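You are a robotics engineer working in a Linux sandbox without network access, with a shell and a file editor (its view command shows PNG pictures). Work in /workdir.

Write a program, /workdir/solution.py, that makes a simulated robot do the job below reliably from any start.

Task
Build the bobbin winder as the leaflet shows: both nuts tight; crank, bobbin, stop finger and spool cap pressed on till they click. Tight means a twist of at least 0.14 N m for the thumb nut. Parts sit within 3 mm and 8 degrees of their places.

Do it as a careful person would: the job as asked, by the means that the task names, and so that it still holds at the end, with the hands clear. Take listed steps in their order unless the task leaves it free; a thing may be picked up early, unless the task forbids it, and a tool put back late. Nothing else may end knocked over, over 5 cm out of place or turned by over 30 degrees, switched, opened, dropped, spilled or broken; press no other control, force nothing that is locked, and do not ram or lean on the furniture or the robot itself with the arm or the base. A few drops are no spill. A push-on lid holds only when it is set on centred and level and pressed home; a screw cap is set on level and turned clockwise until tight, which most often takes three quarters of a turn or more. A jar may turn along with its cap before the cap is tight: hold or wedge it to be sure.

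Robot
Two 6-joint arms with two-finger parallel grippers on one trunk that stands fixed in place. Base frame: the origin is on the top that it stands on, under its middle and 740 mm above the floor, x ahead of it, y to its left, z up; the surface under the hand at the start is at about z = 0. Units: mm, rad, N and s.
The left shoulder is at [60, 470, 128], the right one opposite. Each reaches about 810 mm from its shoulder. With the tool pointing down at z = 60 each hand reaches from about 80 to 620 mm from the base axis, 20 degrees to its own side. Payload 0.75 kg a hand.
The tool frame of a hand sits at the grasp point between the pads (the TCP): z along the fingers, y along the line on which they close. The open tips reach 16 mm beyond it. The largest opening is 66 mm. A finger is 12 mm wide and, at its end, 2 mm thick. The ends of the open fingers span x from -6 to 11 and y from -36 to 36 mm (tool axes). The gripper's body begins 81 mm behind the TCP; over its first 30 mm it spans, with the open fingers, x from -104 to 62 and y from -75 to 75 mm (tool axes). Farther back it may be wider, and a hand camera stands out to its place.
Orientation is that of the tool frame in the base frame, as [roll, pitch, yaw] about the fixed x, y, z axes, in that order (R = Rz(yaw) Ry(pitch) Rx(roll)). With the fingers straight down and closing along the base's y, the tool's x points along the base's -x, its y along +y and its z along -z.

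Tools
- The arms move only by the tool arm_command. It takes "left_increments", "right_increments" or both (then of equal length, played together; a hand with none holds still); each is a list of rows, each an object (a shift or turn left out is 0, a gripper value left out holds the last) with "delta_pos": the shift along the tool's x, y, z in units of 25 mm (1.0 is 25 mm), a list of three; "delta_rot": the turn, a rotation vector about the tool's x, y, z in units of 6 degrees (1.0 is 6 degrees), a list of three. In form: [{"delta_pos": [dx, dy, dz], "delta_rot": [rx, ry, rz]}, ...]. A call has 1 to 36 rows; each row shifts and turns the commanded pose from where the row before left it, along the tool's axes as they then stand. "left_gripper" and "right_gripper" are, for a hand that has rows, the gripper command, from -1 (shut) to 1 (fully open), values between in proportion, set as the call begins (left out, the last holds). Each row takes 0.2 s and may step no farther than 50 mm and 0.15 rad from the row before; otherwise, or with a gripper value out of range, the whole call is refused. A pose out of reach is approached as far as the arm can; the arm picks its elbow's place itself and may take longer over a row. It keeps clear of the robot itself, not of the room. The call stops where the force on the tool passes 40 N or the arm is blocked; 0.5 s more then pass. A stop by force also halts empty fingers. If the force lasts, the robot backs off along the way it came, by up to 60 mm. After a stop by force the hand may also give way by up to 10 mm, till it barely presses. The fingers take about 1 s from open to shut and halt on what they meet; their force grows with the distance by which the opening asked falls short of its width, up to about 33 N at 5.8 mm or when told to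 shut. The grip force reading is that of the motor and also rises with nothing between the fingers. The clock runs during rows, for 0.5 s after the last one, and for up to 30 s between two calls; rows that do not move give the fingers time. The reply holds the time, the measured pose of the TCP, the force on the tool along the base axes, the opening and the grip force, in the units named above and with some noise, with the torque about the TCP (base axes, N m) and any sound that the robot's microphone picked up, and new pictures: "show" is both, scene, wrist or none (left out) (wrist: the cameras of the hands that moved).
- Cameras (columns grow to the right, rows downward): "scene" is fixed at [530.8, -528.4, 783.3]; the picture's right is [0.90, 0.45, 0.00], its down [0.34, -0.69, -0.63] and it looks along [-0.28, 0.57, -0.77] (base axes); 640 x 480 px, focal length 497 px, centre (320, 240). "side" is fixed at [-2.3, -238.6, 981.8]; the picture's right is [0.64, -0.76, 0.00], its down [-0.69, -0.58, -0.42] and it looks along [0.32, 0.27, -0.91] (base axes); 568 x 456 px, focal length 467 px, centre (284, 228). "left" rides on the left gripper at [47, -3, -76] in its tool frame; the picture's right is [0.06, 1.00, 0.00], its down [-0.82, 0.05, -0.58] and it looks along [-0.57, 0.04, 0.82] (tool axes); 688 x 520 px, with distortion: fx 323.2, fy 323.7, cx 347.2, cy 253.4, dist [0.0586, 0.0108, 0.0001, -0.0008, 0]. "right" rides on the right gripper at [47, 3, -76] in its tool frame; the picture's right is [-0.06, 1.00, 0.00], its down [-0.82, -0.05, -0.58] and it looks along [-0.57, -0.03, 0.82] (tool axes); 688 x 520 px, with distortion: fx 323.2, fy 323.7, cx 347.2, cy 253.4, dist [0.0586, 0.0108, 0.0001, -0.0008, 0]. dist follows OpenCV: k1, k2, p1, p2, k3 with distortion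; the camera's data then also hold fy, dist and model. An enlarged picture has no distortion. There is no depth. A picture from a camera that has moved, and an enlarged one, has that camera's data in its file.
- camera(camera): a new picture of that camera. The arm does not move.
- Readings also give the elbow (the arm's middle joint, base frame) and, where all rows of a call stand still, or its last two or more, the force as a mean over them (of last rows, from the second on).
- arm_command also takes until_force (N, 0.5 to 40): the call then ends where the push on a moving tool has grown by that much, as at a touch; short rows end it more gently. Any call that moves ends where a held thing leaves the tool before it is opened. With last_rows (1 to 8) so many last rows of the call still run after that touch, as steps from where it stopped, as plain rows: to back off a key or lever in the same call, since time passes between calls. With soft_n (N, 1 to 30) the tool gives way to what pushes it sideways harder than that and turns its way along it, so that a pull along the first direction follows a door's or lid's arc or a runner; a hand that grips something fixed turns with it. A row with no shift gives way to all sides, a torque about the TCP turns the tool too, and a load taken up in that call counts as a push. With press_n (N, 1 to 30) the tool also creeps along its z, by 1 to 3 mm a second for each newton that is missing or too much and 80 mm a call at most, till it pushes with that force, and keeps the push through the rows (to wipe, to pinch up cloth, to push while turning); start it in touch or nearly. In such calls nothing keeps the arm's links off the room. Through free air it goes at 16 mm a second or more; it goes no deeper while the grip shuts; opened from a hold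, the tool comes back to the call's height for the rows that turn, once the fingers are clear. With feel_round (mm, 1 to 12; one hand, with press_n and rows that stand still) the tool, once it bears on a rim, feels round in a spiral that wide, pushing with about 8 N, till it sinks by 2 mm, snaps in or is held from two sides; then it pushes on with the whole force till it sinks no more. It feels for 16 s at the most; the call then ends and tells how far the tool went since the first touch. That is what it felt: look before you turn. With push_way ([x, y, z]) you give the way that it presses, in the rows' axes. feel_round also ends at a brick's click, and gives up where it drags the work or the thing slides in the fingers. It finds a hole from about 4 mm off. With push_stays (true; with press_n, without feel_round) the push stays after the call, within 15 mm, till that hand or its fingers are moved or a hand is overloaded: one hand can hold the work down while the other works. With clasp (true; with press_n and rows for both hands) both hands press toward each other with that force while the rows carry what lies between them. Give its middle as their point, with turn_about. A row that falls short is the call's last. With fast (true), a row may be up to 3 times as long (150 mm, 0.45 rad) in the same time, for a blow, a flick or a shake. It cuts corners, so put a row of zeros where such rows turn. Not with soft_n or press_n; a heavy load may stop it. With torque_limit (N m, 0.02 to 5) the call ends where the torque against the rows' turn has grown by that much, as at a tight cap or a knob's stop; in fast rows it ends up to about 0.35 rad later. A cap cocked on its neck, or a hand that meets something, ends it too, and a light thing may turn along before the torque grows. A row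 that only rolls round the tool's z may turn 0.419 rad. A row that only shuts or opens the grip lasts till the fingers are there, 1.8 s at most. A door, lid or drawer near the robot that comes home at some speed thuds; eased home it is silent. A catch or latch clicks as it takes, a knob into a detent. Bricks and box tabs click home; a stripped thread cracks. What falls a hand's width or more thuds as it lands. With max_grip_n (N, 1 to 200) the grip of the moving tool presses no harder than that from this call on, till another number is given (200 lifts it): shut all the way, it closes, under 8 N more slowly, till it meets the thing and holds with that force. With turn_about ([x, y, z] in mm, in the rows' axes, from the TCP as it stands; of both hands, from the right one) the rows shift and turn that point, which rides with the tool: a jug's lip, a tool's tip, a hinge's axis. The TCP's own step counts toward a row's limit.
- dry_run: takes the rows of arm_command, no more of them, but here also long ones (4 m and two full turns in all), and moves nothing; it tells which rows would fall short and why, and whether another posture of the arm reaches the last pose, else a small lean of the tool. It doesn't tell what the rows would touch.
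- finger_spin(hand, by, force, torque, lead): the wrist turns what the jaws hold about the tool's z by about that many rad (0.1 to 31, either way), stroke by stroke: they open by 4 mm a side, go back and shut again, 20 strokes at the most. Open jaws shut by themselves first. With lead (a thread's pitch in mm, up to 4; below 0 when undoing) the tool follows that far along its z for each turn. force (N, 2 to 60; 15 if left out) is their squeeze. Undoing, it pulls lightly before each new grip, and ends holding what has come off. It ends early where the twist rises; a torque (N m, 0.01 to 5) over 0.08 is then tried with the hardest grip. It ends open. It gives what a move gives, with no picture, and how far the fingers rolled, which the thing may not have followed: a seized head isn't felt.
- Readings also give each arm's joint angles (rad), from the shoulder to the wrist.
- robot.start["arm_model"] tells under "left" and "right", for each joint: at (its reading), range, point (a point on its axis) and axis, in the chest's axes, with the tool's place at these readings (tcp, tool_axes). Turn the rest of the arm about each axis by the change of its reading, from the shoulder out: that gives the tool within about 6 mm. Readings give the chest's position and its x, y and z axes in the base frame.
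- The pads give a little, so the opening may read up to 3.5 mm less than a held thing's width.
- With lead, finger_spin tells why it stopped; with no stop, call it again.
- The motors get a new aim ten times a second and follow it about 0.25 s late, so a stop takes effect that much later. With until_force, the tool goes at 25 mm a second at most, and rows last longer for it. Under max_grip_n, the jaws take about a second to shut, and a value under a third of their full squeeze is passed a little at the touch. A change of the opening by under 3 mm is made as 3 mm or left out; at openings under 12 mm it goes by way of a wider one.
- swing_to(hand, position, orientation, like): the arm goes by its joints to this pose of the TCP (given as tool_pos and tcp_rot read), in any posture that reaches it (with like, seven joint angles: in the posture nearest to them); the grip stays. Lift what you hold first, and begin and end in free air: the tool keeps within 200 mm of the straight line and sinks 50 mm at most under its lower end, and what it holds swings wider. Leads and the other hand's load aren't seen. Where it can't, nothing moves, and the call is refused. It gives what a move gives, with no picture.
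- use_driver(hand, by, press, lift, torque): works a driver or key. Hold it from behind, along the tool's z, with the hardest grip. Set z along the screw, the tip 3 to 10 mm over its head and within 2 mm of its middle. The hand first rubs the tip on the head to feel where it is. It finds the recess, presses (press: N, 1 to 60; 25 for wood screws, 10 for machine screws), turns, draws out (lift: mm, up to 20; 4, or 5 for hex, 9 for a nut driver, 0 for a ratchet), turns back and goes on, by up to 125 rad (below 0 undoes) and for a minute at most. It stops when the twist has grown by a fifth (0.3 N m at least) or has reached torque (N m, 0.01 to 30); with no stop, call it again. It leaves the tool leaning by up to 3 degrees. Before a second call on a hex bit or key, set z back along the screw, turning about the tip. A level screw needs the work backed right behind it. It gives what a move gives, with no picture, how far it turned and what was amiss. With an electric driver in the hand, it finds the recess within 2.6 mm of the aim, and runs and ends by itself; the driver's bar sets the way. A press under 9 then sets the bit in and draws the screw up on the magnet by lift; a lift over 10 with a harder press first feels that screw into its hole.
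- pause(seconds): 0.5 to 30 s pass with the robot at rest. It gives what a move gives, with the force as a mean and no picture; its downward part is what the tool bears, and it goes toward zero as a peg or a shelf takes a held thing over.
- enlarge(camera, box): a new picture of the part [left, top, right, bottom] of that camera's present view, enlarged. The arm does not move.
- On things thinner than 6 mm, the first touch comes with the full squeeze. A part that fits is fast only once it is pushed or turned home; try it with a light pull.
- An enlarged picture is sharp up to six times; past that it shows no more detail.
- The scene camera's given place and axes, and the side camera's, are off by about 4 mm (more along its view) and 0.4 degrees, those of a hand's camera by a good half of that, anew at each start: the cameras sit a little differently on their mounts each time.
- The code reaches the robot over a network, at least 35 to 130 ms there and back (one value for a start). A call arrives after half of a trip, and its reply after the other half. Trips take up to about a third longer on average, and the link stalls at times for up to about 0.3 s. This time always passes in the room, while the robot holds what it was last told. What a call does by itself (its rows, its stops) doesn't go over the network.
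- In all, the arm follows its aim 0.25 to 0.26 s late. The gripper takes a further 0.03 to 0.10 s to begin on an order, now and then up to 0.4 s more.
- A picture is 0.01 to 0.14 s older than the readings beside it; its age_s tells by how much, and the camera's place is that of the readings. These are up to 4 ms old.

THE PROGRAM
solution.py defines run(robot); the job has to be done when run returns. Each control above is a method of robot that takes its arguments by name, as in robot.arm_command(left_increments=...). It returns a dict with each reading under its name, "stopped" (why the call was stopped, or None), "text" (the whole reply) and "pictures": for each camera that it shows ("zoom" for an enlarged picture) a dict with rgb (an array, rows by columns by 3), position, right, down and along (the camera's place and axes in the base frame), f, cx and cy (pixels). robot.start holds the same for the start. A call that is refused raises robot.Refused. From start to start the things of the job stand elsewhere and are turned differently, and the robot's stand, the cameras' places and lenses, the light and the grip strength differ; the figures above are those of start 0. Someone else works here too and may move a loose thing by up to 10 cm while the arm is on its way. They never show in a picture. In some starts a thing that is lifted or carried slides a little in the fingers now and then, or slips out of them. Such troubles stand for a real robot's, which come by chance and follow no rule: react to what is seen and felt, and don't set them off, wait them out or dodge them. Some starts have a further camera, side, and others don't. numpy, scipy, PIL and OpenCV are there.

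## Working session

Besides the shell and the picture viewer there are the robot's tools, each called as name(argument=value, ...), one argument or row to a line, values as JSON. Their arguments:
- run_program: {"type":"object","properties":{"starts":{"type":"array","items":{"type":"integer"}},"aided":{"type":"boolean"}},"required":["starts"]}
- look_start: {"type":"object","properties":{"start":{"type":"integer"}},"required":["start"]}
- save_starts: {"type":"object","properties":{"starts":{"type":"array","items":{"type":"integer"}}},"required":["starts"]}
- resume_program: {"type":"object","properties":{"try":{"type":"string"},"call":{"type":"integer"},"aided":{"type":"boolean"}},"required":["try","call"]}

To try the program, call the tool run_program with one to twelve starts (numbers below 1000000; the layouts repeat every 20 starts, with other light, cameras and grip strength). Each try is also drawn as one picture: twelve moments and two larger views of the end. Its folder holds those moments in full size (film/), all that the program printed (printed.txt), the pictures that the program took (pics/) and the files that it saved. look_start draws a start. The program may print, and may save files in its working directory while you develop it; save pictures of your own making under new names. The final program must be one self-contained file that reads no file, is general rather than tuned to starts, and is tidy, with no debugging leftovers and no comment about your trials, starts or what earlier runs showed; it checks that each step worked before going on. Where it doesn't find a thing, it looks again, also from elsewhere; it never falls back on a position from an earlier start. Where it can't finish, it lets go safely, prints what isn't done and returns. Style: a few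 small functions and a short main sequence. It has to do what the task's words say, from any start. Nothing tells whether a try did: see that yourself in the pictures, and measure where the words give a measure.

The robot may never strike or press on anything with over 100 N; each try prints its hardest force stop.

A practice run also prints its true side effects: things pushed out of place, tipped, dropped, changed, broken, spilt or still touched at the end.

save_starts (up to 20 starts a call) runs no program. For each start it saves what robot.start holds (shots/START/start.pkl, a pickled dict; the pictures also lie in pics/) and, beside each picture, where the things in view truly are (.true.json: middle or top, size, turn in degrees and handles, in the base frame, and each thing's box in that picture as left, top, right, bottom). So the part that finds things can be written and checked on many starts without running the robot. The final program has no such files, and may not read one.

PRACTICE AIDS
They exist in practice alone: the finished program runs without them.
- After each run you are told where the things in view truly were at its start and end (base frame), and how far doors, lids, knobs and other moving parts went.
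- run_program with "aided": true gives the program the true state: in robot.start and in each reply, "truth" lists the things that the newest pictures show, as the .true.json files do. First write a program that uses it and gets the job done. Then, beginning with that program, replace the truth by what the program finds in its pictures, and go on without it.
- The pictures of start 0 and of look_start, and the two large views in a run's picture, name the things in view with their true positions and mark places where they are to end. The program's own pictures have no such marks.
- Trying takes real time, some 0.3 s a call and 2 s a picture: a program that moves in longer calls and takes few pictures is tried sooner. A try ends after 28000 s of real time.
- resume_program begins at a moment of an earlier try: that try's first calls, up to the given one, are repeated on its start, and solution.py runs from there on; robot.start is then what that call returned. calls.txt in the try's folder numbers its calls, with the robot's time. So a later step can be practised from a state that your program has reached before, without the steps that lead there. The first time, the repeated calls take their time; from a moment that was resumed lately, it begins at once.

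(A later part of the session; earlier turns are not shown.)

```bash
cd /workdir && cat src/50_arm.py src/55_bench.py src/60_calib.py src/70_plan.py
```

```text
# ------------------------------------------------------------------ the arms

JOINTS = [0, 1, 3, 4, 5, 6]
STIFFNESS = np.array([43, 265, 227, 10, 37, 10])  # of the joints, in proportion
DOWN = np.diag([-1.0, 1.0, -1.0])
TIP = np.array([2.7, 0.0, 16.2])
# A finger's corners with the hand shut: near and far at the tip, far and near at the root, and
# outside at the tip.
FINGER = np.array([(7.4, 0, 16.3), (-2, -0.1, 16.1), (-18.3, 4.6, -29), (15.6, 19.1, -21.9),
                   (7.9, 3.1, 15.1)])


class Trouble(Exception):
    """A step did not work."""


def hand_at(tip, yaw, lean=0.0, roll=0.0):
    """The hand's pose with its fingertips at a point. At yaw 0 its camera looks along x; a
    positive lean points the fingers back, a positive roll to the left."""
    turn = Rotation.from_euler("ZXY", (yaw, roll, lean)).as_matrix()
    return pose(tip, turn @ DOWN) @ pose(-TIP)


def fingers(width):
    return [(FINGER + (0, width / 2, 0)) * (1, side, 1) for side in (1, -1)]


class Arm:
    """One arm. q holds its true joint angles, aim the angles that the robot was last told."""

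    def __init__(self, robot, side):
        start, model = robot.start, robot.start["arm_model"][side]
        chest = pose(start["chest position"], np.transpose(start["chest axes"]))
        self.robot, self.side, self.sign = robot, side, 1 if side == "left" else -1
        self.zero, self.limits = np.array(model["at"])[JOINTS], np.array(model["range"])[JOINTS]
        self.points = apply(chest, model["point"])[JOINTS]
        self.axes = unit(np.array(model["axis"])[JOINTS] @ chest[:3, :3].T)
        tool_axes = Rotation.from_matrix(np.transpose(model["tool_axes"])).as_matrix()
        self.tool = chest @ pose(model["tcp"], tool_axes)
        self.shoulder = self.points[1]
        self.offsets, self.trim, self.read = np.zeros(6), np.zeros((2, 6)), self.zero
        self.clicked = False
        self.note(start)
        self.aim = self.read
        view = View(start["pictures"][side])
        self.given_mount = inv(self.hand) @ view.T
        self.mount = self.find_mount(view)

    def chain(self, q):
        """The hand's pose at these angles, and its step for each joint's turn."""
        T, points, axes = np.eye(4), [], []
        for point, axis, angle in zip(self.points, self.axes, q - self.zero):
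            points.append(apply(T, point))
            axes.append(T[:3, :3] @ axis)
            turn = cv2.Rodrigues(axis * angle)[0]
            T = T @ pose(point - turn @ point, turn)
        T = T @ self.tool
        return T, np.c_[np.cross(axes, T[:3, 3] - points), axes].T

    def solve(self, T, q):
        """The angles near q that bring the hand to T, or as near as they can."""
        lever = np.array([1, 1, 1, 200, 200, 200])
        for _ in range(25):
            now, slope = self.chain(q)
            miss, slope = gap(T, now) * lever, slope * lever[:, None]
            if np.abs(miss).max() < 0.01:
                break
            step = np.linalg.solve(slope.T @ slope + 4 * np.eye(6), slope.T @ miss)
            q = q + step * min(1, 0.4 / np.abs(step).max())
        return q

    def posture(self, T):
        """The elbow-up angles for a pose, or None where it is out of easy reach."""
        was, out = self.tool[:2, 3] - self.shoulder[:2], apply(T, (0, 0, -200))[:2] - self.shoulder[:2]
        swing = wrap(np.arctan2(out[1], out[0]) - np.arctan2(was[1], was[0])) * self.axes[0, 2]
        q = np.array([wrap(self.zero[0] + swing), 0.2, 1.3, 0, 1.6, 0])
        q[5] = wrap(yaw_of(T) - yaw_of(self.chain(q)[0])) * self.axes[5, 2]
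        q = self.solve(T, q)
        q[5] = wrap(q[5])
        free = np.minimum(q - self.limits[:, 0], self.limits[:, 1] - q).min() > 0.1
        easy = q[1] > -0.6 and q[2] > 0.3 and q[4] > 0.3 and abs(q[3]) < 1.5
        return q if free and easy and norm(gap(T, self.chain(q)[0])) < 0.1 else None

    @property
    def q(self):
        return self.read + self.offsets

    @property
    def hand(self):
        return self.chain(self.q)[0]

    @property
    def parked(self):
        return self.hand[1, 3] * self.sign > 350 and self.hand[2, 3] > 150

    def note(self, reply):
        """Takes in the readings of a reply."""
        self.reply, self.width = reply, reply[f"{self.side}_width"]
        self.force = np.array(reply[f"{self.side}_ft_force"])
        self.twist = reply[f"{self.side}_ft_torque"][2]
        self.clicked |= any(sound in reply.get("text", "") for sound in ("snap", "click"))
        turn = Rotation.from_euler("xyz", reply[f"{self.side}_tcp_rot"]).as_matrix()
        self.read = self.solve(pose(reply[f"{self.side}_tool_pos"], turn),
                               np.array(reply[f"{self.side}_joint angles"])[JOINTS])
        if reply.get("stopped"):
            self.aim = self.read

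    def sync(self):
        """Tells the robot afresh, in free air, where the hand is to be."""
        aim = self.read - self.lag(self.q, 0)
        T = self.chain(aim)[0]
        self.note(self.robot.swing_to(
            hand=self.side, position=T[:3, 3].tolist(), like=np.insert(aim, 2, 0).tolist(),
            orientation=Rotation.from_matrix(T[:3, :3]).as_euler("xyz").tolist()))
        self.aim = aim

    def lag(self, q, way):
        """How far friction and weight keep each joint from its aim as it moves up or down."""
        reach = norm(apply(self.chain(q)[0], (0, 0, -100))[:2] - self.shoulder[:2])
        rising, falling = self.trim + 1e-3 * np.array([[-3, 2, -2, -3.5, -3, -3.5],
                                                       [3, 0.08 * reach, 12, 3.5, 4, 3.5]])
        return (rising + falling) / 2 + way * (rising - falling) / 2

    def follow(self, path, free=True, **options):
        """Drives the joints along a path, each led by its lag. Long free moves teach the lag."""
        aims, last, way, run = [], self.q, np.zeros(6), np.zeros(6)
        for q in path:
            step = np.where(np.abs(q - last) > 1e-3, q - last, 0)
            run = np.where(step * way < 0, 0, run) + np.abs(step)
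            way, last = np.where(step, np.sign(step), way), last + step
            for to in [q] if aims else [self.q, q]:
                aims.append(np.where(way, to - self.offsets - self.lag(to, way), self.aim))
        self.send(aims, **options)
        if free:
            miss = np.clip(self.q - path[-1], -0.01, 0.01) * (run > 0.015)
            self.trim += miss * (0.25 + 0.15 * np.array([way, -way]))

    def rest(self, **options):
        """Eases the shoulder and the elbow, so that the hand stays where it is."""
        eased = self.read - self.lag(self.q, 0)
        self.send([np.r_[self.aim[0], eased[1:3], self.aim[3:]]], **options)

    def hover(self, T, point, height, tolerance):
        """Comes to rest at a height from which the shoulder alone brings a point of the hand to
        its place at T. The joints stick and slip, so each is run up anew till it stops right."""
        q = self.solve(T, self.q)
        arc = np.eye(6)[1] / self.chain(q)[1][2, 1]
        self.follow([q + arc * (height + above) for above in (8, 8, 5, 2, 0)])
        self.rest()
        runs, tried = np.array([0.011, 0, 0, 0, 0.024, 0.014]), np.zeros(6, bool)
        for _ in range(12):
            hand, slope = self.chain(self.q)
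            slope[:3] += np.cross(slope[3:].T, hand[:3, :3] @ point).T
            slope = slope[[0, 1, 2, 5]] * [[1], [1], [1], [50]] * [1, 1, 0, 0, 1, 1]
            step = np.linalg.pinv(slope) @ np.r_[apply(T, point) - apply(hand, point), 50 * gap(T, hand)[5]]
            off = (norm(slope * step, axis=0) > tolerance) & (runs > 0)
            log('      hover z %.1f' % (hand[2, 3] - T[2, 3]), (norm(slope, axis=0) * step)[[0, 4, 5]])  #dev
            if not off.any():
                return
            aim = np.where(tried, self.aim + 0.6 * step, self.read + step - self.lag(self.q, 1))
            aim, tried = np.where(off, aim, self.aim), tried | off
            self.send([aim - share * runs * off for share in (1, 1, 0.5, 0.2, 0)])

    def sink(self, z, slack=0.8, firmest=5):
        """Lowers the hand by the shoulder alone to a height, and tells whether it got there.
        Where something holds it up, its aim goes at most firmest mm beyond it."""
        arc = np.eye(6)[1] / self.chain(self.q)[1][2, 1]
        beyond = 0
        while self.hand[2, 3] > z + slack and beyond < firmest:
            was = self.hand[2, 3]
            step = min(was - z + beyond, firmest + 3 - 1.5 * min(beyond, 2))
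            start = np.where(arc, self.read - self.lag(self.q, 1), self.aim)
            self.send([start - arc * step * share for share in (0.2, 0.5, 0.8, 1, 1)])
            beyond = max(step - (was - self.hand[2, 3]), beyond + 0.5 * (was - self.hand[2, 3] < 0.5))
            log('      sink left %.1f beyond %.1f' % (self.hand[2, 3] - z, beyond), self.force)  #dev
        return self.hand[2, 3] <= z + slack

    def press(self, force):
        """Pushes straight down, ever harder, till it hears a click or pushes with that force."""
        tips = apply(self.hand, TIP) - self.hand[:3, 3]
        slope = self.chain(self.q)[1]
        rise = slope[2] + np.cross(slope[3:].T, tips)[:, 2]
        way = rise / STIFFNESS / (rise @ (rise / STIFFNESS))
        for _ in range(10):
            step = np.clip((force - self.force[2]) / 3.5, 1.5, 9)
            self.send([self.aim - way * step * share for share in (0.3, 0.6, 1, 1, 1)])
            log('      press z %.1f' % apply(self.hand, TIP)[2], self.force, (self.read - self.aim) * 1e3, self.width)  #dev
            if self.clicked or self.force[2] > force:
                break
        return self.clicked

    def send(self, aims, **options):
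        """Sends the aims as rows, in as many calls as they need."""
        rows, last = [], self.chain(self.aim)[0]
        for T in (self.chain(aim)[0] for aim in aims):
            step = gap(T, last)
            count = int(max(norm(step[:3]) / 48, norm(step[3:]) / 0.145)) + 1
            for _ in range(count):
                local = step.reshape(2, 3) @ last[:3, :3] / count
                rows.append({"delta_pos": (local[0] / 25).tolist(),
                             "delta_rot": (local[1] / np.radians(6)).tolist()})
                last = nudged(last, step / count)
        self.aim = aims[-1]
        for first in range(0, len(rows), 36):
            self.note(self.robot.arm_command(
                **{f"{self.side}_increments": rows[first:first + 36]}, **options))
            JL.append((self.side, self.aim, self.read, self.force, self.reply[self.side + '_ft_torque'], self.reply['stopped'], len(rows) - first, self.chain(self.read)[1]))  #dev
            if self.reply["stopped"] and "feel_round" not in options:
                raise Trouble(self.reply["stopped"])

    def line(self, q, T, pace=30):
        """Angles that take the hand from q straight to T."""
        start, end = self.chain(q)[0], self.posture(T)
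        if end is None:
            raise Trouble("out of reach")
        count = int(max(norm(T[:3, 3] - start[:3, 3]) / pace, np.abs(end - q).max() / 0.12)) + 1
        path = [q]
        for share in np.arange(1, count + 1) / count:
            turn = self.chain(q + share * (end - q))[0][:3, :3]
            path.append(self.solve(pose(start[:3, 3] + share * (T - start)[:3, 3], turn), path[-1]))
        return path[1:]

    def go(self, *poses, pace=30, **options):
        path = [self.q]
        for T in poses:
            path += self.line(path[-1], T, pace)
        self.follow(path[1:], **options)

    def grip(self, width, force=200):
        self.send([self.aim], max_grip_n=force, **{f"{self.side}_gripper": width / 33 - 1})

    def roll(self, angle, pace=0.4, **options):
        """Turns the wrist alone, clockwise as the hand sees it, and tells whether it was stopped."""
        count = int(abs(angle) / pace) + 1
        rows = [{"delta_rot": [0, 0, angle / count / np.radians(6)]}] * count
        self.aim = self.aim + np.eye(6)[5] * angle
        self.note(self.robot.arm_command(**{f"{self.side}_increments": rows}, **options))
        return bool(self.reply["stopped"])

    def find_mount(self, view):
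        """The camera's true pose in the hand, from where it sees the fingers."""
        view.T = self.given_mount
        rows = np.vstack([segment(corners[a], corners[b], 1.5)[1:-1]
                          for corners in fingers(self.width) for a, b in ((0, 1), (1, 2), (4, 3))])
        fit = fit_edges([view], lambda _, T: moved(T, rows), np.eye(4), leeway(4, 0.2),
                        (4, 3, 2, 1, 0.5, 0.3), view.eye)
        return inv(fit.T) @ view.T

    def view(self, picture):
        """A picture of this hand's camera, blind where the fingers are."""
        view, blind = View(picture), np.zeros(picture["rgb"].shape[:2], np.uint8)
        self.read = self.solve(view.T @ inv(self.given_mount), self.read)
        view.T = self.mount
        for (near, far, far_root, root, outer), side in zip(fingers(self.width), (60, -60)):
            corners = [far, near, outer, root, root + (1, side, 0), far_root + (0, side, -25),
                       1.45 * far_root - 0.45 * far]
            rim = np.linspace(corners, np.roll(corners, -1, 0), 6, axis=1).reshape(-1, 3)
            cv2.fillPoly(blind, [view.pixels(rim).round().astype(np.int32)], 1)
        view.blind = cv2.dilate(blind, np.ones((int(view.f[0] / 130) * 2 + 3,) * 2)) > 0
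        view.T = self.hand @ self.mount
        return view

    def look(self):
        self.rest(show="wrist")
        return self.view(self.reply["pictures"][self.side])

    def zoom(self, view, points):
        """An enlarged picture of the part of a wide view that holds these points."""
        pixels = np.clip(view.pixels(points), 0, view.size)
        low, high = pixels.min(0), pixels.max(0)
        size = view.size * np.clip(((high - low + 24) / view.size).max(), 1 / 6, 0.9)
        corner = np.clip((low + high - size) / 2, 0, view.size - size)
        box = np.r_[corner, corner + size].astype(int).tolist()
        return self.view(self.robot.enlarge(camera=self.side, box=box)["pictures"]["zoom"])

    def viewpoint(self, target, distance, *turn):
        """The pose from which the camera has a point in the clear upper part of its picture."""
        T = hand_at((0, 0, 0), *turn)
        return pose(target - apply(T @ self.mount, distance * unit(np.array([0, -0.45, 1])))) @ T

# ------------------------------------------------------------------ keeping clear of things

FIXTURES = [Solid([(49, 0), (49, 48), (36, 48), (36, 110)]), block(-120, 0, 120, 22, 0, 500),
            *(Solid([(108, 0), (108, 22), (72, 22), (72, 90), (45, 90), (45, 500)], 60, y)
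              for y in (470, -470))]
LEAFLET = [block(330 + z * 0.38, 0, 72, 220, 0, z + 20) for z in range(0, 280, 20)]
CELL, GRID_FROM, GRID_SIZE = 2, np.array([-300, -800]), (600, 800)


def hand_cloud(width):
    """Points on the fingers and on the underside of the gripper's body."""
    z = np.r_[16:-22:-3, -22:-81:-8]
    far, near, inner, outer = (np.interp(-z, (-16, 22, 48), ends) for ends in
                               ((-2, -16, -30), (8, 16, 33), (0, 4, 5), (3, 19, 26)))
    finger = np.vstack([np.c_[x, y + width / 2, z] for x in np.linspace(far, near, 4) for y in (inner, outer)])
    body = [(x, y, -76) for x in range(-104, 63, 8) for y in range(-72, 73, 8)]
    body += [(x, y, z) for x in range(-104, 81, 23) for y in (-75, -25, 25, 75) for z in (-111, -140)]
    camera = [(x, y, z) for x, z in ((40, -74), (53, -67), (67, -60), (80, -80)) for y in range(-24, 25, 8)]
    return np.vstack([finger, finger * (1, -1, 1), body, camera])


class Relief:
    """How high things stand on the table, each widened by a margin."""

    def __init__(self, things, margin):
        patches = []
        for shape, T in things:
            for solid in shape:
                for span in zip(solid.profile, solid.profile[1:]):
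                    points = apply(T, cloud([solid._replace(profile=span)], 4 + 30 * (solid.hx > 30)))
                    cells = ((points[:, 1::-1] - GRID_FROM[::-1]) / CELL).round().astype(np.int32)
                    patches.append((points[:, 2].max(), cv2.convexHull(cells)))
        grid = np.zeros(GRID_SIZE, np.float32)
        for top, hull in sorted(patches, key=lambda patch: patch[0]):
            cv2.fillConvexPoly(grid, hull, float(top))
        size = 2 * int(margin / CELL) + 1
        self.grid = cv2.dilate(grid, cv2.getStructuringElement(cv2.MORPH_ELLIPSE, (size, size)))

    def depth(self, points):
        """How far the points would have to rise to be clear."""
        cells = np.clip(((points[:, :2] - GRID_FROM) / CELL).round(), 0, np.subtract(GRID_SIZE, 1))
        return (self.grid[tuple(cells.astype(int).T)] - points[:, 2]).max()


def within_reach(arm, T):
    """T, shifted toward or away from the shoulder where the arm could not get there."""
    wrist = apply(T, (0, 0, -200)) - arm.shoulder
    out = norm(wrist[:2])
    limits = min(0.95 * wrist[2], 260), np.sqrt(max(598 ** 2 - wrist[2] ** 2, 0))
    return pose(np.r_[wrist[:2] * (np.clip(out, *limits) / out - 1), 0]) @ T


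def route(arm, stops, relief, points, headroom):
    """Poses along straight lines through the stops, raised over what stands in the way."""
    path = [arm.q]
    for T in stops:
        path += arm.line(path[-1], T, 12)
    poses = [arm.chain(q)[0] for q in path]
    level = np.array([T[2, 3] for T in poses])
    need = level + [max(relief.depth(apply(T, points)) + headroom, 0) for T in poses]
    need = np.where(need > level, need, 0)
    need = np.maximum(level, np.maximum(need, np.maximum(np.r_[need[1:], 0], np.r_[0, need[:-1]])))
    need = np.minimum(np.maximum.accumulate(need), np.maximum.accumulate(need[::-1])[::-1])
    return path, [pose((0, 0, rise)) @ T for T, rise in zip(poses, need - level)], need.max()


def travel(arm, T, things, load=np.zeros((0, 3)), **options):
    """Takes the hand to T, over or round the things. load holds points in the hand's frame."""
    relief, points = Relief(things, 12), np.vstack([hand_cloud(arm.width), load])
    middle = hand_at((250, 230 * arm.sign, 60), 0)
    ways = [route(arm, [T], relief, points, 14)]
    if ways[0][2] > max(T[2, 3], arm.hand[2, 3], 190) + 10:
        for turn in (arm.hand, T):
            via = pose(middle[:3, 3], turn[:3, :3])
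            if arm.posture(via) is not None:
                ways.append(route(arm, [via, T], relief, points, 14))
    seeds, poses, top = min(ways, key=lambda way: way[2])
    if top > 380:
        raise Trouble("no way there")
    poses = [arm.hand] + [within_reach(arm, raised) for raised in poses] + [T]
    seeds = [seeds[0]] + seeds + [seeds[-1]]
    steps = [gap(b, a) for a, b in zip(poses, poses[1:])]
    clock = np.r_[0, np.cumsum([max(norm(s[:3]) / 25, norm(s[3:]) / 0.12, 1e-6) for s in steps])]
    path = []
    for tick in np.linspace(0, clock[-1], int(clock[-1]) + 2)[1:]:
        k = min(np.searchsorted(clock, tick), len(steps)) - 1
        share = (tick - clock[k]) / (clock[k + 1] - clock[k])
        path.append(arm.solve(nudged(poses[k], share * steps[k]), seeds[k]))
    arm.follow(path, **options)

# ------------------------------------------------------------------ learning the arms' errors

def tints(view):
    """The picture's colours as shares of the table's colour."""
    rgb = cv2.GaussianBlur(view.rgb, (0, 0), 0.8)
    some = rgb[::4, ::4][~view.blind[::4, ::4]]
    light = some.sum(1)
    return rgb / np.median(some[light > 0.75 * np.percentile(light, 70)], axis=0)


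def spot_base(view):
    """A first pose of the base from its green patch, or None."""
    r, g, b = np.moveaxis(tints(view), -1, 0)
    green = ((g > 1.2 * r + 0.01) & (g > 0.92 * b) & (g < 0.8) & ~view.blind).astype(np.uint8)
    patches = [view.on_level(c[:, 0], 14)[:, :2].astype(np.float32)
               for c in cv2.findContours(green, cv2.RETR_EXTERNAL, cv2.CHAIN_APPROX_NONE)[0]]
    patches = [p for p in patches if 60 < p[:, 0].mean() < 460 and abs(p[:, 1].mean()) < 300]
    patch = max(patches, key=cv2.contourArea, default=None)
    if patch is None or cv2.contourArea(patch) < 4000:
        return None
    centre, size, angle = cv2.minAreaRect(patch)
    return upright(*centre, 0, (np.radians(angle) + np.pi / 2 * (size[0] < size[1])) % np.pi - np.pi / 2)


def fit_base(view, guesses, scales):
    """The best fit of the bare base to a view whose camera may be far off."""
    fits = []
    for T in guesses:
        T = fit_edges([view], lambda v, T: v.edges(BASE[:1], T, 2), T, leeway(10, 4), scales, view.eye).T
        fits.append(fit_edges([view], lambda v, T: v.edges(BASE, T, 1), T, leeway(5, 2),
                              (2, 1.5, 1, 0.5, 0.3), view.eye))
    return max(fits, key=lambda fit: fit.share)


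def reconcile(arms, sights, base):
    """Sets the arms' joint offsets so that all sights agree on one base, and gives its pose."""
    def misses(p):
        placed, out = upright(p[0], p[1], 0, p[2]), [p[3:] / 0.03]
        for arm, read, seen, weight in sights:
            offsets = p[3:].reshape(2, 6)[arms.index(arm)]
            out.append(weight @ gap(arm.chain(read + offsets)[0] @ arm.mount, placed @ seen))
        return np.concatenate(out)

    start = np.r_[base[:2, 3], yaw_of(base), arms[0].offsets, arms[1].offsets]
    p = least_squares(misses, start, x_scale="jac", loss="soft_l1", f_scale=2).x
    arms[0].offsets, arms[1].offsets = p[3:].reshape(2, 6)
    return upright(p[0], p[1], 0, p[2])


def sight_of(arm, view, fit):
    spread = fit.spread + leeway(0.5, 0.1) ** 2
    SIGHTS.append((arm.side, arm.read, inv(fit.T) @ view.T, fit.spread, fit.share, arm.mount))  #dev
    return arm, arm.read, inv(fit.T) @ view.T, np.linalg.cholesky(np.linalg.inv(spread)).T


UNKNOWN = [(FIXTURES + [block(250, 0, 400, 700, 0, 95)], np.eye(4))]


def park(arm, things=UNKNOWN):
    arm.sync()
    travel(arm, hand_at((300, 380 * arm.sign, 170), 0), things)


def first_sight(arm):
    """Looks for the base from high above till its whole shape fits."""
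    spots = [(250, 0), (150, 0), (350, 0), (250, 120 * arm.sign)] * 3
    target, yaw = spots.pop(0), 0.0
    for _ in range(10):
        arm.go(arm.viewpoint(np.r_[target, 16], 340, yaw, 0.1, -0.4 * arm.sign))
        view = arm.look()
        guess = spot_base(view)
        if guess is not None:
            fit = fit_base(view, [guess, guess @ upright(0, 0, 0, np.pi)], (6, 4, 3))
            if fit.share > 0.68:
                return sight_of(arm, view, fit), fit.T
        if guess is None or norm(guess[:2, 3] - target) < 15:
            target = spots.pop(0)
        else:
            target, yaw = guess[:2, 3], yaw_of(guess)
    raise Trouble("the base was not found")


def calibrate(arms):
    """Finds the base, and by looking at it from several postures the arms' joint offsets."""
    sights = []
    for arm in arms:
        sight, base = first_sight(arm)
        sights.append(sight)
        base = reconcile(arms, sights, base)
        for distance, yaw, lean, roll in ((210, 0, -0.1, 0.1), (230, 0.9, -0.45, 0), (290, 1.6, -0.55, 0),
                                          (220, 1.2, 0, 0), (220, -0.5, -0.1, 0.3), (200, 0.2, 0.1, 0)):
            T = arm.viewpoint(apply(base, (0, 0, 16)), distance, -yaw * arm.sign, lean, -roll * arm.sign)
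            if arm.posture(T) is not None:
                arm.go(T)
                view = arm.look()
                fit = fit_base(view, [base], (4, 3))
                if fit.share > 0.68:
                    sights.append(sight_of(arm, view, fit))
                    base = reconcile(arms, sights, base)
        park(arm)
    return base

# ------------------------------------------------------------------ choosing arm, grasp and goal

# The grasp is the hand's pose in the part's frame. The goal is the part's pose: in the base's
# frame if it is the seat, else at a free place on the table.
Plan = namedtuple("Plan", "arm grasp goal seated")
ALL_WAYS = np.arange(24) * np.pi / 12


def opening(width):
    return min(width + 14, 66)


def grasps(part, leans):
    """Grasps that lean so far from the part's axis."""
    yaws = ACROSS if part.lying else part.yaws or ALL_WAYS
    return [hand_at(part.hold[:3], yaw, lean) @ pose((1.0 * (part.shape is NUT), 0, 5 - 2 * part.lying))
            for lean in leans for yaw in yaws]


def cheapest(options):
    """The pair of cost and option with the least cost; the option is None if none is possible."""
    cost, option = min(options, key=lambda pair: pair[0], default=(np.inf, None))
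    return cost, option if cost < np.inf else None


class Room:
    """Tells how easily an arm can have its hand at a pose on a part."""

    def __init__(self, bench, part):
        self.reliefs = [Relief(bench.things(part), margin) for margin in (0, 4, 10)]
        self.points = hand_cloud(opening(part.hold[3]))

    def cost(self, arm, T, rise=45):
        depths = [relief.depth(apply(T, self.points)) - 2 for relief in self.reliefs]
        q = arm.posture(T) if depths[0] < 0 else None
        if q is None or arm.posture(lifted(T, rise)) is None:
            return np.inf
        awkward = 0.1 * abs(q[5]) + abs(q[3]) + 3 * max(0.8 - q[2], 0) + 3 * max(-0.4 - q[1], 0)
        return awkward + 3 * (depths[1] > 0) + 0.7 * (depths[2] > 0)

    def takes(self, arm, T, grasps):
        return [(self.cost(arm, T @ grasp), grasp) for grasp in grasps]

    def puts(self, arm, grasp, goals, rise=45):
        return [(self.cost(arm, goal @ grasp, rise), goal) for goal in goals]


def direct_plan(bench, part, room):
    """The best way to take a standing part straight to its seat, and its cost."""
    best = np.inf, None
    seats = [bench.base @ part.seat @ upright(0, 0, 0, yaw) for yaw in ([0] if part.yaws else ALL_WAYS)]
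    for lean in [] if part.lying else [0] if part.shape is NUT else [0, -0.15, 0.15, -0.3, 0.3]:
        for arm in bench.arms if best[0] > 8 * abs(lean) + 0.5 else []:
            takes = room.takes(arm, part.T, grasps(part, [lean]))
            for cost, grasp in takes if part.yaws else [cheapest(takes)]:
                more, goal = cheapest(room.puts(arm, grasp, seats, part.lead + 30) if cost < np.inf else [])
                if goal is not None:
                    plan = Plan(arm, grasp, inv(bench.base) @ goal, True)
                    best = cheapest([best, (cost + more + 8 * abs(lean), plan)])
    return best


def free_places(bench, part):
    """Clear places on the table in easy reach of the arm nearest to the part's seat."""
    seat = (bench.base @ part.seat)[:3, 3]
    shoulder = min((arm.shoulder for arm in bench.arms), key=lambda point: norm(point - seat))
    relief = Relief(bench.things(part), norm(part.points[:, :2], axis=1).max() + 20)
    places = [np.array([x, y, 0.0]) for x in range(60, 440, 20) for y in range(-400, 401, 20)]
    places = [p for p in places if 250 < norm((p - shoulder)[:2]) < 540 and relief.depth(p[None]) <= 0]
    return sorted(places, key=lambda p: norm(p - part.T[:3, 3]) + norm(p - seat) + 0.7 * norm(p - shoulder))


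def staged_plan(bench, part, room):
    """A way to stand the part on a better place, or else to lay it down ready for that."""
    raising = grasps(part, (-0.75, 0.75))
    groups = [raising, grasps(part, (-1.57, 1.57)), grasps(part, (-1.25, 1.25, -1.9, 1.9))]
    if not part.lying:
        groups = [grasps(part, {-lean, lean}) for lean in (0, 0.15, 0.3, 0.45, 0.6, 0.75)]
    places = free_places(bench, part)[:120:3]
    for tight, group, arm in ((t, g, a) for t in (2.5, 6) for g in groups for a in bench.arms):
        cost, grasp = cheapest(room.takes(arm, part.T, group))
        stands = not part.lying or group is raising
        attitude = np.eye(4) if stands else pose(-part.T[:3, 3] * (1, 1, 0)) @ part.T
        for place in places if cost < tight else []:
            goals = [pose(place, yaw * UP) @ attitude for yaw in ALL_WAYS[::2]]
            if not stands:
                goals = [goal for goal in goals if cheapest(room.takes(arm, goal, raising))[0] < 1]
            cost, goal = cheapest(room.puts(arm, grasp, goals))
            if cost < 2.5:
                return Plan(arm, grasp, goal, False)
    return None


def choose_plan(bench, part):
    room = Room(bench, part)
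    cost, plan = direct_plan(bench, part, room)
    if cost > 4 and part.stands_alone and not (plan and part.moves):
        plan = staged_plan(bench, part, room) or plan
    if plan is None:
        raise Trouble(f"the {part.name} is out of reach")
    return plan
```

```bash
cd /workdir && cat src/75_find.py src/80_work.py
```

```text
# ------------------------------------------------------------------ finding the parts

Suspect = namedtuple("Suspect", "thing shape attitude")
TABLE = np.stack(np.meshgrid(np.arange(-70, 580, CELL), np.arange(-600, 600, CELL), 0.0), -1)[:, :, 0]
# Fingertips, yaw and lean of the left hand for views that cover its half of the table.
SURVEY = [((300, 510, 220), 0), ((260, 210, 260), 0.8), ((100, 110, 260), 0), ((260, 110, 260), 1.57),
          ((260, 160, 260), 0)]


def attitudes(part):
    """The ways in which a part may rest on the table."""
    if part.shape is CRANK:
        return [pose((0, 0, 9.5), Rotation.from_euler("xy", (roll, 0.08)).as_matrix())
                for roll in (1.54, -1.54)] + [np.eye(4)]
    return [np.eye(4)]


def suspects(bench):
    """All that is still to be found, in each attitude."""
    found = [Suspect(rest, rest.laden(), np.eye(4)) for rest in bench.rests
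             if rest.T is None and any(part.rest for part, _, _ in rest.loads)]
    lost = {id(part.shape): part for part in bench.parts[::-1]
            if part.T is None and not part.rest and not part.fitted}
    return found + [Suspect(part, part.shape, T) for part in lost.values() for T in attitudes(part)]


def hidden_table(view, things, margin):
    """The cells of the table that these things hide from the camera."""
    mask = np.zeros(TABLE.shape[:2], np.uint8)
    for shape, T in things:
        for solid in shape:
            sight = apply(T, cloud([solid], 12)) - view.eye
            flat = view.eye[:2] + sight[:, :2] * view.eye[2] / np.maximum(-sight[:, 2:], 40)
            cells = ((flat - TABLE[0, 0, :2]) / CELL).round().astype(np.int32)
            cv2.fillConvexPoly(mask, cv2.convexHull(cells), 1)
    return cv2.dilate(mask, np.ones((2 * int(margin / CELL) + 1,) * 2)) > 0


def patches(view, things):
    """The outlines on the table of what the picture shows besides the known things."""
    shade = cv2.GaussianBlur(np.log(view.rgb + 25), (0, 0), 1.2)
    slope = np.hypot(cv2.Sobel(shade, -1, 1, 0), cv2.Sobel(shade, -1, 0, 1)).max(2) / 8
    near = norm(TABLE - view.eye, axis=2) < min(1.6 * view.eye[2], 500)
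    busy = (view.sample(slope, view.pixels(TABLE)) > 0.022) & view.sees(TABLE) & near
    busy = (busy & ~hidden_table(view, things, 7)).astype(np.uint8)
    busy = cv2.morphologyEx(busy, cv2.MORPH_CLOSE, np.ones((3, 3)))
    outlines = cv2.findContours(busy, cv2.RETR_EXTERNAL, cv2.CHAIN_APPROX_NONE)[0]
    outlines = [TABLE[line[:, 0, 1], line[:, 0, 0], :2].astype(np.float32) for line in outlines]
    outlines = [line for line in outlines if min(cv2.minAreaRect(line)[1]) > 9]
    return sorted(outlines, key=len, reverse=True)


def match(view, patch, suspect):
    """The suspect's likeliest pose in a patch, and how well it matches there."""
    points = apply(suspect.attitude, cloud(suspect.shape))
    middle, radius = cv2.minEnclosingCircle(points[:, :2].astype(np.float32))
    centre, extent = cv2.minEnclosingCircle(patch)
    if extent < 0.55 * radius or extent > radius + 70:
        return None, 0
    height = points[:, 2].mean()
    centre = view.on_level(view.pixels(np.r_[centre, 0]), height)[0]
    reach = abs(extent - radius) + 8
    step = max(reach / 12, radius / 30, 1)
    is_round = len(suspect.shape) - 2 * (suspect.shape is WHEEL) == 1 and suspect.attitude[2, 2] ** 2 > 0.9
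    yaws = np.linspace(0, 2 * np.pi, 1 if is_round else int(2.5 * radius / step), False)
    start = pose((-middle[0], -middle[1], 0)) @ suspect.attitude

    def edges(view, T):
        return view.edges(suspect.shape, T, max(radius / 25, 0.7))

    T = best_match(view, edges, [upright(*centre[:2], 0, yaw) @ start for yaw in yaws], reach, step)[0]
    pivot, best = apply(T @ inv(start), (0, 0, 0)), (T, 0)
    for turn in [0, np.pi] if radius > 60 else [0]:
        guess = nudged(T, np.r_[0, 0, 0, 0, 0, turn], pivot)
        if is_round:
            guess = best_match(view, edges, [guess], 2 * step, 0.5)[0]
        fit = fit_edges([view], edges, guess, leeway((3, 3, 1.5), (0.5, 0.5, 5 * (not is_round))),
                        (step, step / 2, 0.5, 0.3), pivot)
        best = max(best, (fit.T, best_match(view, edges, [fit.T], 0, 0.5)[1]), key=lambda pair: pair[1])
    return best


def search(bench, arm):
    """Looks for the missing things among what the hand's camera shows."""
    wide, tried = arm.look(), []
    rec('survey', arm.side, wide, bench.base)  #dev
    while suspects(bench):
        fresh = [patch for patch in patches(wide, bench.things())
                 if all(norm(patch.mean(0) - place) > 6 for place in tried)]
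        if not fresh or len(tried) > 25:
            return
        patch = fresh[0]
        tried.append(patch.mean(0))
        view = arm.zoom(wide, np.vstack([np.c_[patch + (x, y), 0 * patch[:, 0]] for x in (-12, 12) for y in (-12, 12)]))
        rec('patch', arm.side, view, None, patch=patch)  #dev
        T, score, suspect = max(((*match(view, patch, suspect), suspect) for suspect in suspects(bench)),
                                key=lambda found: found[1])
        log('  patch', patch.mean(0)[:2].round(), suspect.thing.name, '%.2f' % score, T is not None and T[:3, 3])  #dev
        if score > 0.5:
            suspect.thing.place(T)


def survey(bench, arm, turn=0.0):
    arm.sync()
    arm.grip(66)
    for (x, y, z), yaw in SURVEY:
        T = hand_at((x, y * arm.sign, z), (yaw + turn) * arm.sign, 0.5)
        if suspects(bench) and arm.posture(T) is not None:
            travel(arm, T, bench.things() + UNKNOWN)
            search(bench, arm)
    park(arm)

# ------------------------------------------------------------------ taking and putting


class Bench:
    """The robot, and what is known of the things on the table."""

    def __init__(self, robot):
        self.robot, self.arms = robot, [Arm(robot, side) for side in ("right", "left")]
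        self.parts, self.base, self.leaflet = kit(), None, None
        plate, guide, pin, felt = (self.parts[k] for k in (4, 10, 11, 12))
        self.rests = [Rest("bridge rest", PLATE_REST, (plate, 0, 12)),
                      Rest("pin rest", PIN_REST, (pin, 52.3, 8), (guide, 0, 8), (felt, -52.3, 18))]

    def things(self, *without):
        """Everything that stands in the way, as pairs of shape and pose."""
        parts = [(part.shape, self.base @ part.seat if part.fitted else part.T)
                 for part in self.parts if part not in without and (part.fitted or part.T is not None)]
        rests = [(rest.shape, rest.T) for rest in self.rests if rest.T is not None]
        return [(FIXTURES, np.eye(4)), (LEAFLET, self.leaflet), (BASE, self.base), *rests, *parts]


def around(part, T, margin):
    return np.vstack([apply(T, part.points) + (x, y, 0) for x in (-margin, margin) for y in (-margin, margin)])


def sight_part(bench, arm, part):
    """Measures closely where a part lies under the hand."""
    view = arm.zoom(arm.look(), around(part, part.T, 10))
    others = [thing for thing in bench.things(part)[3:] if norm(thing[1][:2, 3] - part.T[:2, 3]) < 70]

    def edges(view, T):
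        return view.edges(part.shape, T, 0.5, others)

    turns = np.linspace(-3, 3, 7) / norm(part.points[:, :2], axis=1).max() if part.yaws else [0]
    guesses = [nudged(part.T, np.r_[0, 0, z, 0, 0, turn]) for z in (-3, 0, 3) for turn in turns]
    T, score = best_match(view, edges, guesses, 11)
    free = leeway(2, 3 if part.lying else (0.5, 0.5, 3 * bool(part.yaws)))
    fit = fit_edges([view], edges, T, free, (1, 0.5, 0.25, 0.12))
    log(part.name, 'seen', bench.robot.n, gap(fit.T, part.T) * DEG, 'score %.2f share %.2f' % (score, fit.share)); save(f'{bench.robot.n:03d}_seen', view, [edges(view, fit.T)[::2]]); rec('seen', part.name, view, fit.T)  #dev
    if score < 0.35 or fit.share < 0.5:
        part.T = None
        raise Trouble(f"the {part.name} is not where it was")
    part.T = fit.T


def sight_held(bench, arm, part, held, wide):
    """The part's pose in the hand, measured afresh."""
    view = arm.zoom(wide, apply(arm.hand @ held, part.points))
    T, axes = arm.hand @ held, arm.hand[:3, :3]

    def edges(view, T):
        return view.edges(part.shape, T, 0.4)

    free = np.kron(np.eye(2), axes) @ leeway((1, 0.5, 0.7), (0.5, 1.5, bool(part.yaws)))
    fit = fit_edges([view], edges, T, free, (1, 0.5, 0.25, 0.12), apply(arm.hand, TIP - (0, 0, 5)))
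    log('  held', bench.robot.n, gap(inv(arm.hand) @ fit.T, held) * DEG, 'tilt %.1f share %.2f' % (tilt_of(fit.T) * 57.3, fit.share), 'pinch', apply(inv(arm.hand) @ fit.T, (0, 0, part.pinch))); save(f'{bench.robot.n:03d}_held', view, [edges(view, fit.T)[::2]]); rec('held', part.name, view, fit.T, hand=arm.hand)  #dev
    return inv(arm.hand) @ fit.T


def pick(bench, part, plan):
    """Takes a part up, and gives its pose in the hand."""
    arm = plan.arm
    for other in bench.arms:
        if other is not arm and not other.parked:
            park(other, bench.things())
    arm.sync()
    width = part.hold[3]
    arm.grip(opening(width))
    tips = apply(part.T @ plan.grasp, TIP)[2]
    rise = max(apply(part.T, part.points)[:, 2].max() - tips + 12, 30)
    travel(arm, lifted(part.T @ plan.grasp, rise), bench.things())
    sight_part(bench, arm, part)
    T = part.T @ plan.grasp
    arm.go(lifted(T, rise - 6), lifted(T, 14), pace=8)
    arm.hover(T, TIP, 6, 0.9)
    arm.sink(T[2, 3], firmest=3)
    arm.rest()
    arm.grip(0, part.force)
    log('  grasp', gap(arm.hand, T) * DEG, 'width', arm.width)  #dev
    if not -4 < arm.width - width < 1.5:
        raise Trouble(f"the fingers missed the {part.name}")
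    held = inv(arm.hand) @ part.T
    held = pose((0, -apply(held @ plan.grasp, TIP)[1], 0)) @ held
    held = sight_held(bench, arm, part, held, arm.look())
    arm.go(lifted(arm.hand, 22), pace=5, free=False)
    return held


def base_edges(bench, *hiding):
    """The edges of the base and what is fitted to it, as a function of view and pose."""
    shapes = [(BASE, np.eye(4))] + [(part.shape, part.seat) for part in bench.parts if part.fitted]

    def edges(view, T):
        placed = [(shape, T @ seat) for shape, seat in shapes]
        solid = [*hiding, (BASE[1:], placed[0][1])] + placed[1:]
        return np.vstack([view.edges(shape, at, 0.7, [s for s in solid if s[1] is not at])
                          for shape, at in placed])
    return edges


def sight_base(bench, arm, wide, spot, *hiding):
    """The base's pose as this hand's camera sees it round a spot in the base's frame."""
    spot, edges = apply(bench.base, spot), base_edges(bench, *hiding)
    box = np.array([(x, y, z) for x in (-32, 32) for y in (-32, 32) for z in (-25, 0)])
    view = arm.zoom(wide, spot + box)
    fit = fit_edges([view, wide], edges, bench.base, leeway(3, 0.5), (2, 1, 0.5, 0.25, 0.15), spot)
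    log('  base', bench.robot.n, np.r_[apply(fit.T @ inv(bench.base), spot) - spot, gap(fit.T, bench.base)[3:]] * DEG, 'share %.2f' % fit.share); save(f'{bench.robot.n:03d}_base', view, [edges(view, fit.T)[::2]]); rec('base', '', view, fit.T); rec('basew', '', wide, fit.T)  #dev
    shift = spot - apply(fit.T @ inv(bench.base), spot)
    bench.base = nudged(bench.base, np.r_[-shift[:2], 0, 0, 0, wrap(yaw_of(fit.T) - yaw_of(bench.base))], spot)
    return fit.T, view


def sight_mate(bench, part, base, view, *hiding):
    """How far the tip of a loose shaft or pin that the part goes on stands off its place."""
    below = [other for other in bench.parts if other.fitted and norm((other.seat - part.seat)[:2, 3]) < 1]
    mate = max(below, key=lambda other: other.top, default=None)
    if mate is None:
        return np.eye(4)
    T = base @ mate.seat

    def edges(view, at):
        rows = view.edges(mate.shape, at, 0.2, hiding)
        return rows[rows[:, 2] > T[2, 3] + mate.points[:, 2].max() - 10]

    guess = best_match(view, edges, [T], 4 if mate.shape is PIN else 1, 0.25)[0]
    fit = fit_edges([view], edges, guess, leeway((1, 1, 0.1)), (0.5, 0.25, 0.12))
    log('  mate', mate.name, gap(fit.T, T)[:3], 'share %.2f' % fit.share); save(f'{bench.robot.n:03d}_mate', view, [edges(view, fit.T)[::2]])  #dev
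    return fit.T @ inv(T) if fit.share > 0.5 else np.eye(4)


def line_up(bench, part, plan, held):
    """Carries the part to where the camera sees both it and its seat. Gives the hand's pose
    with the part seated, and the part's pose in the hand."""
    arm, things, load = plan.arm, bench.things(part), apply(held, part.points)
    T = lifted(bench.base @ plan.goal @ inv(held), part.lead + 12)
    aside = min(norm(part.points[:, :2], axis=1).max(), 27) + 8
    beside = pose(-aside * unit(T[:3, 0] * (1, 1, 0))) @ T
    points = apply(beside, np.vstack([load, hand_cloud(arm.width)]))
    beside = within_reach(arm, lifted(beside, max(Relief(things, 6).depth(points) + 8, 0)))
    travel(arm, beside, things, load)
    wide = arm.look()
    held = sight_held(bench, arm, part, held, wide)
    in_hand = part.shape, arm.hand @ held
    base, view = sight_base(bench, arm, wide, (*part.seat[:2, 3], part.entry), in_hand)
    seated = sight_mate(bench, part, base, view, in_hand) @ base @ plan.goal @ inv(held)
    arm.go(lifted(seated, max(beside[2, 3] - seated[2, 3], part.lead + 14)), pace=8)
    return seated, held


def engage(arm, part, seated, held, feel):
    """Starts the part on its mate, if asked feeling for it, and tells whether it went on."""
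    entry = lifted(seated, part.lead)
    def st(tag): log('  ', tag, arm.robot.n, np.r_[apply(arm.hand, held[:3, 3]) - apply(entry, held[:3, 3]), gap(arm.hand, entry)[3:]] * DEG, 'F', arm.force, 'w', arm.width)  #dev
    engage.st = st  #dev
    arm.hover(entry, held[:3, 3], 5, 0.45)
    went = arm.sink(entry[2, 3] - 4.5, 1.8)
    st('engage')  #dev
    if feel and not went:
        arm.send([arm.aim], press_n=5, feel_round=3, push_way=(-arm.hand[2, :3]).tolist())
        went = arm.hand[2, 3] < entry[2, 3] - 2.7
        st('felt')  #dev
    return went


def start_on(bench, part, plan, held):
    """Gets the held part onto its mate, and gives the hand's pose with the part seated."""
    arm = plan.arm
    for attempt in range(6):
        seated, held = line_up(bench, part, plan, held)
        if engage(arm, part, seated, held, attempt >= 2):
            return seated, held
        arm.go(lifted(arm.hand, 14), pace=4, free=False)
        arm.sync()
    raise Trouble(f"the {part.name} would not go on")


def straddle(arm, axis, height, reach=TIP[0]):
    """Brings the upright open hand down round an axis, its fingertips to a height on it."""
    point = np.array([reach, 0, TIP[2]])
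    T = hand_at((0, 0, 0), yaw_of(arm.hand) + np.pi)
    T = pose(axis[:3, 3] + height * UP - apply(T, point)) @ T
    arm.hover(T, point, 5, 0.7)
    return arm.sink(T[2, 3], firmest=3)


def screw(arm, part, seat):
    """Turns a nut down in strokes of the wrist, then tightens it with the hardest grip."""
    height = part.lead - 4.5
    for _ in range(14):
        arm.rest()
        start = arm.q[5]
        stopped = arm.roll(2.7 - start, 0.2, torque_limit=0.05)
        height = max(height - (arm.q[5] - start) / (2 * np.pi) * PITCH, 0)
        log('   stroke', arm.robot.n, 'h %.1f' % height, apply(arm.hand, (1.7, 0, 16.2)) - seat[:3, 3], 'q6 %.2f' % arm.q[5], arm.force, arm.twist, arm.width, stopped)  #dev
        back_off(arm, part, seat, -2.7 * (not stopped))
        if stopped:
            straddle(arm, seat, height + 5)
            arm.grip(0)
            if tighten(arm):
                return
            back_off(arm, part, seat, -2.7)
        straddle(arm, seat, height + 5, 1.7)
        arm.grip(0, 15)
        if arm.width < part.width - 4:
            raise Trouble("the fingers missed the nut")
    raise Trouble("the nut did not come tight")


def back_off(arm, part, seat, roll):
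    """Lets go of a nut, rises over its neighbours and winds the wrist back."""
    arm.grip(part.width + 6)
    arm.go(lifted(arm.hand, seat[2, 3] + 25 - apply(arm.hand, TIP)[2]), pace=6, free=False)
    arm.roll(roll - arm.q[5])
    arm.sync()


def tighten(arm):
    """Turns slowly on till the pads slip, and tells whether the twist was enough."""
    twists = []
    for _ in range(6):
        arm.roll(0.07, 0.025)
        twists.append(arm.twist)
    log('   tighten', arm.robot.n, twists, arm.width)  #dev
    arm.roll(-0.015)
    return sorted(twists)[-2] > TIGHT


def push_home(arm, part, seat):
    """Presses a part down with the tips of the half shut fingers, and tells whether it clicked."""
    top = part.shape[0].profile[-1]
    arm.go(lifted(arm.hand, seat[2, 3] + top[1] + 16 - apply(arm.hand, TIP)[2]), pace=6)
    arm.grip(2 * top[0] + 3)
    straddle(arm, seat, top[1])
    clicked = arm.press(36)
    arm.rest()
    arm.go(lifted(arm.hand, 35), pace=6, free=False)
    return clicked


def inspect(bench, arm, part, goal):
    """Looks at a part that was let go on its seat, and gives its step from there."""
    wide = arm.look()
    base = sight_base(bench, arm, wide, goal[:3, 3], (part.shape, bench.base @ goal))[0]
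    view, T = arm.zoom(wide, around(part, base @ goal, 4)), base @ goal
    others = [(BASE[1:], base)] + [(other.shape, base @ other.seat) for other in bench.parts if other.fitted]

    def edges(view, T):
        return view.edges(part.shape, T, 0.4, others)

    guess, score = best_match(view, edges, [lifted(T, z) for z in np.arange(-1, part.lead + 2, 0.7)], 0.8)
    fit = fit_edges([view], edges, guess, leeway((0.5, 0.5, 2), (1, 1, 3 * bool(part.yaws))), (1, 0.5, 0.25, 0.12))
    log('  inspect', bench.robot.n, gap(fit.T, T) * DEG, 'score %.2f share %.2f' % (score, fit.share)); save(f'{bench.robot.n:03d}_insp', view, [edges(view, fit.T)[::2]]); rec('insp', part.name, view, fit.T, seat=T)  #dev
    return gap(fit.T, T)


def mount(bench, part, plan, held):
    """Fits the held part to the winder."""
    arm = plan.arm
    arm.clicked = False
    seated, held = start_on(bench, part, plan, held)
    seat = seated @ held
    if part.shape is NUT:
        screw(arm, part, seat)
    else:
        arm.go(lifted(seated, -1), pace=4, free=False)
        engage.st('down lead %.1f' % part.lead)  #dev
    let_go(arm, opening(part.width))
    if part.clicks and not arm.clicked:
        push_home(arm, part, seat)
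        arm.grip(opening(part.width))
    inspect(bench, arm, part, plan.goal)


def let_go(arm, width):
    arm.rest()
    arm.grip(width)
    arm.go(lifted(arm.hand, 40), pace=6, free=False)


def set_down(bench, part, plan, held):
    """Puts the part on the free place that the plan names."""
    arm, width = plan.arm, part.hold[3]
    travel(arm, lifted(plan.goal @ inv(held), 25), bench.things(part), apply(held, part.points))
    held = sight_held(bench, arm, part, held, arm.look())
    T = plan.goal @ inv(held)
    arm.hover(T, TIP, 6, 2)
    arm.sink(T[2, 3] - 5, firmest=3.5)
    part.T, part.moves = arm.hand @ held, part.moves + 1
    log('  set down', gap(part.T, plan.goal) * DEG, arm.force)  #dev
    let_go(arm, opening(width))
```

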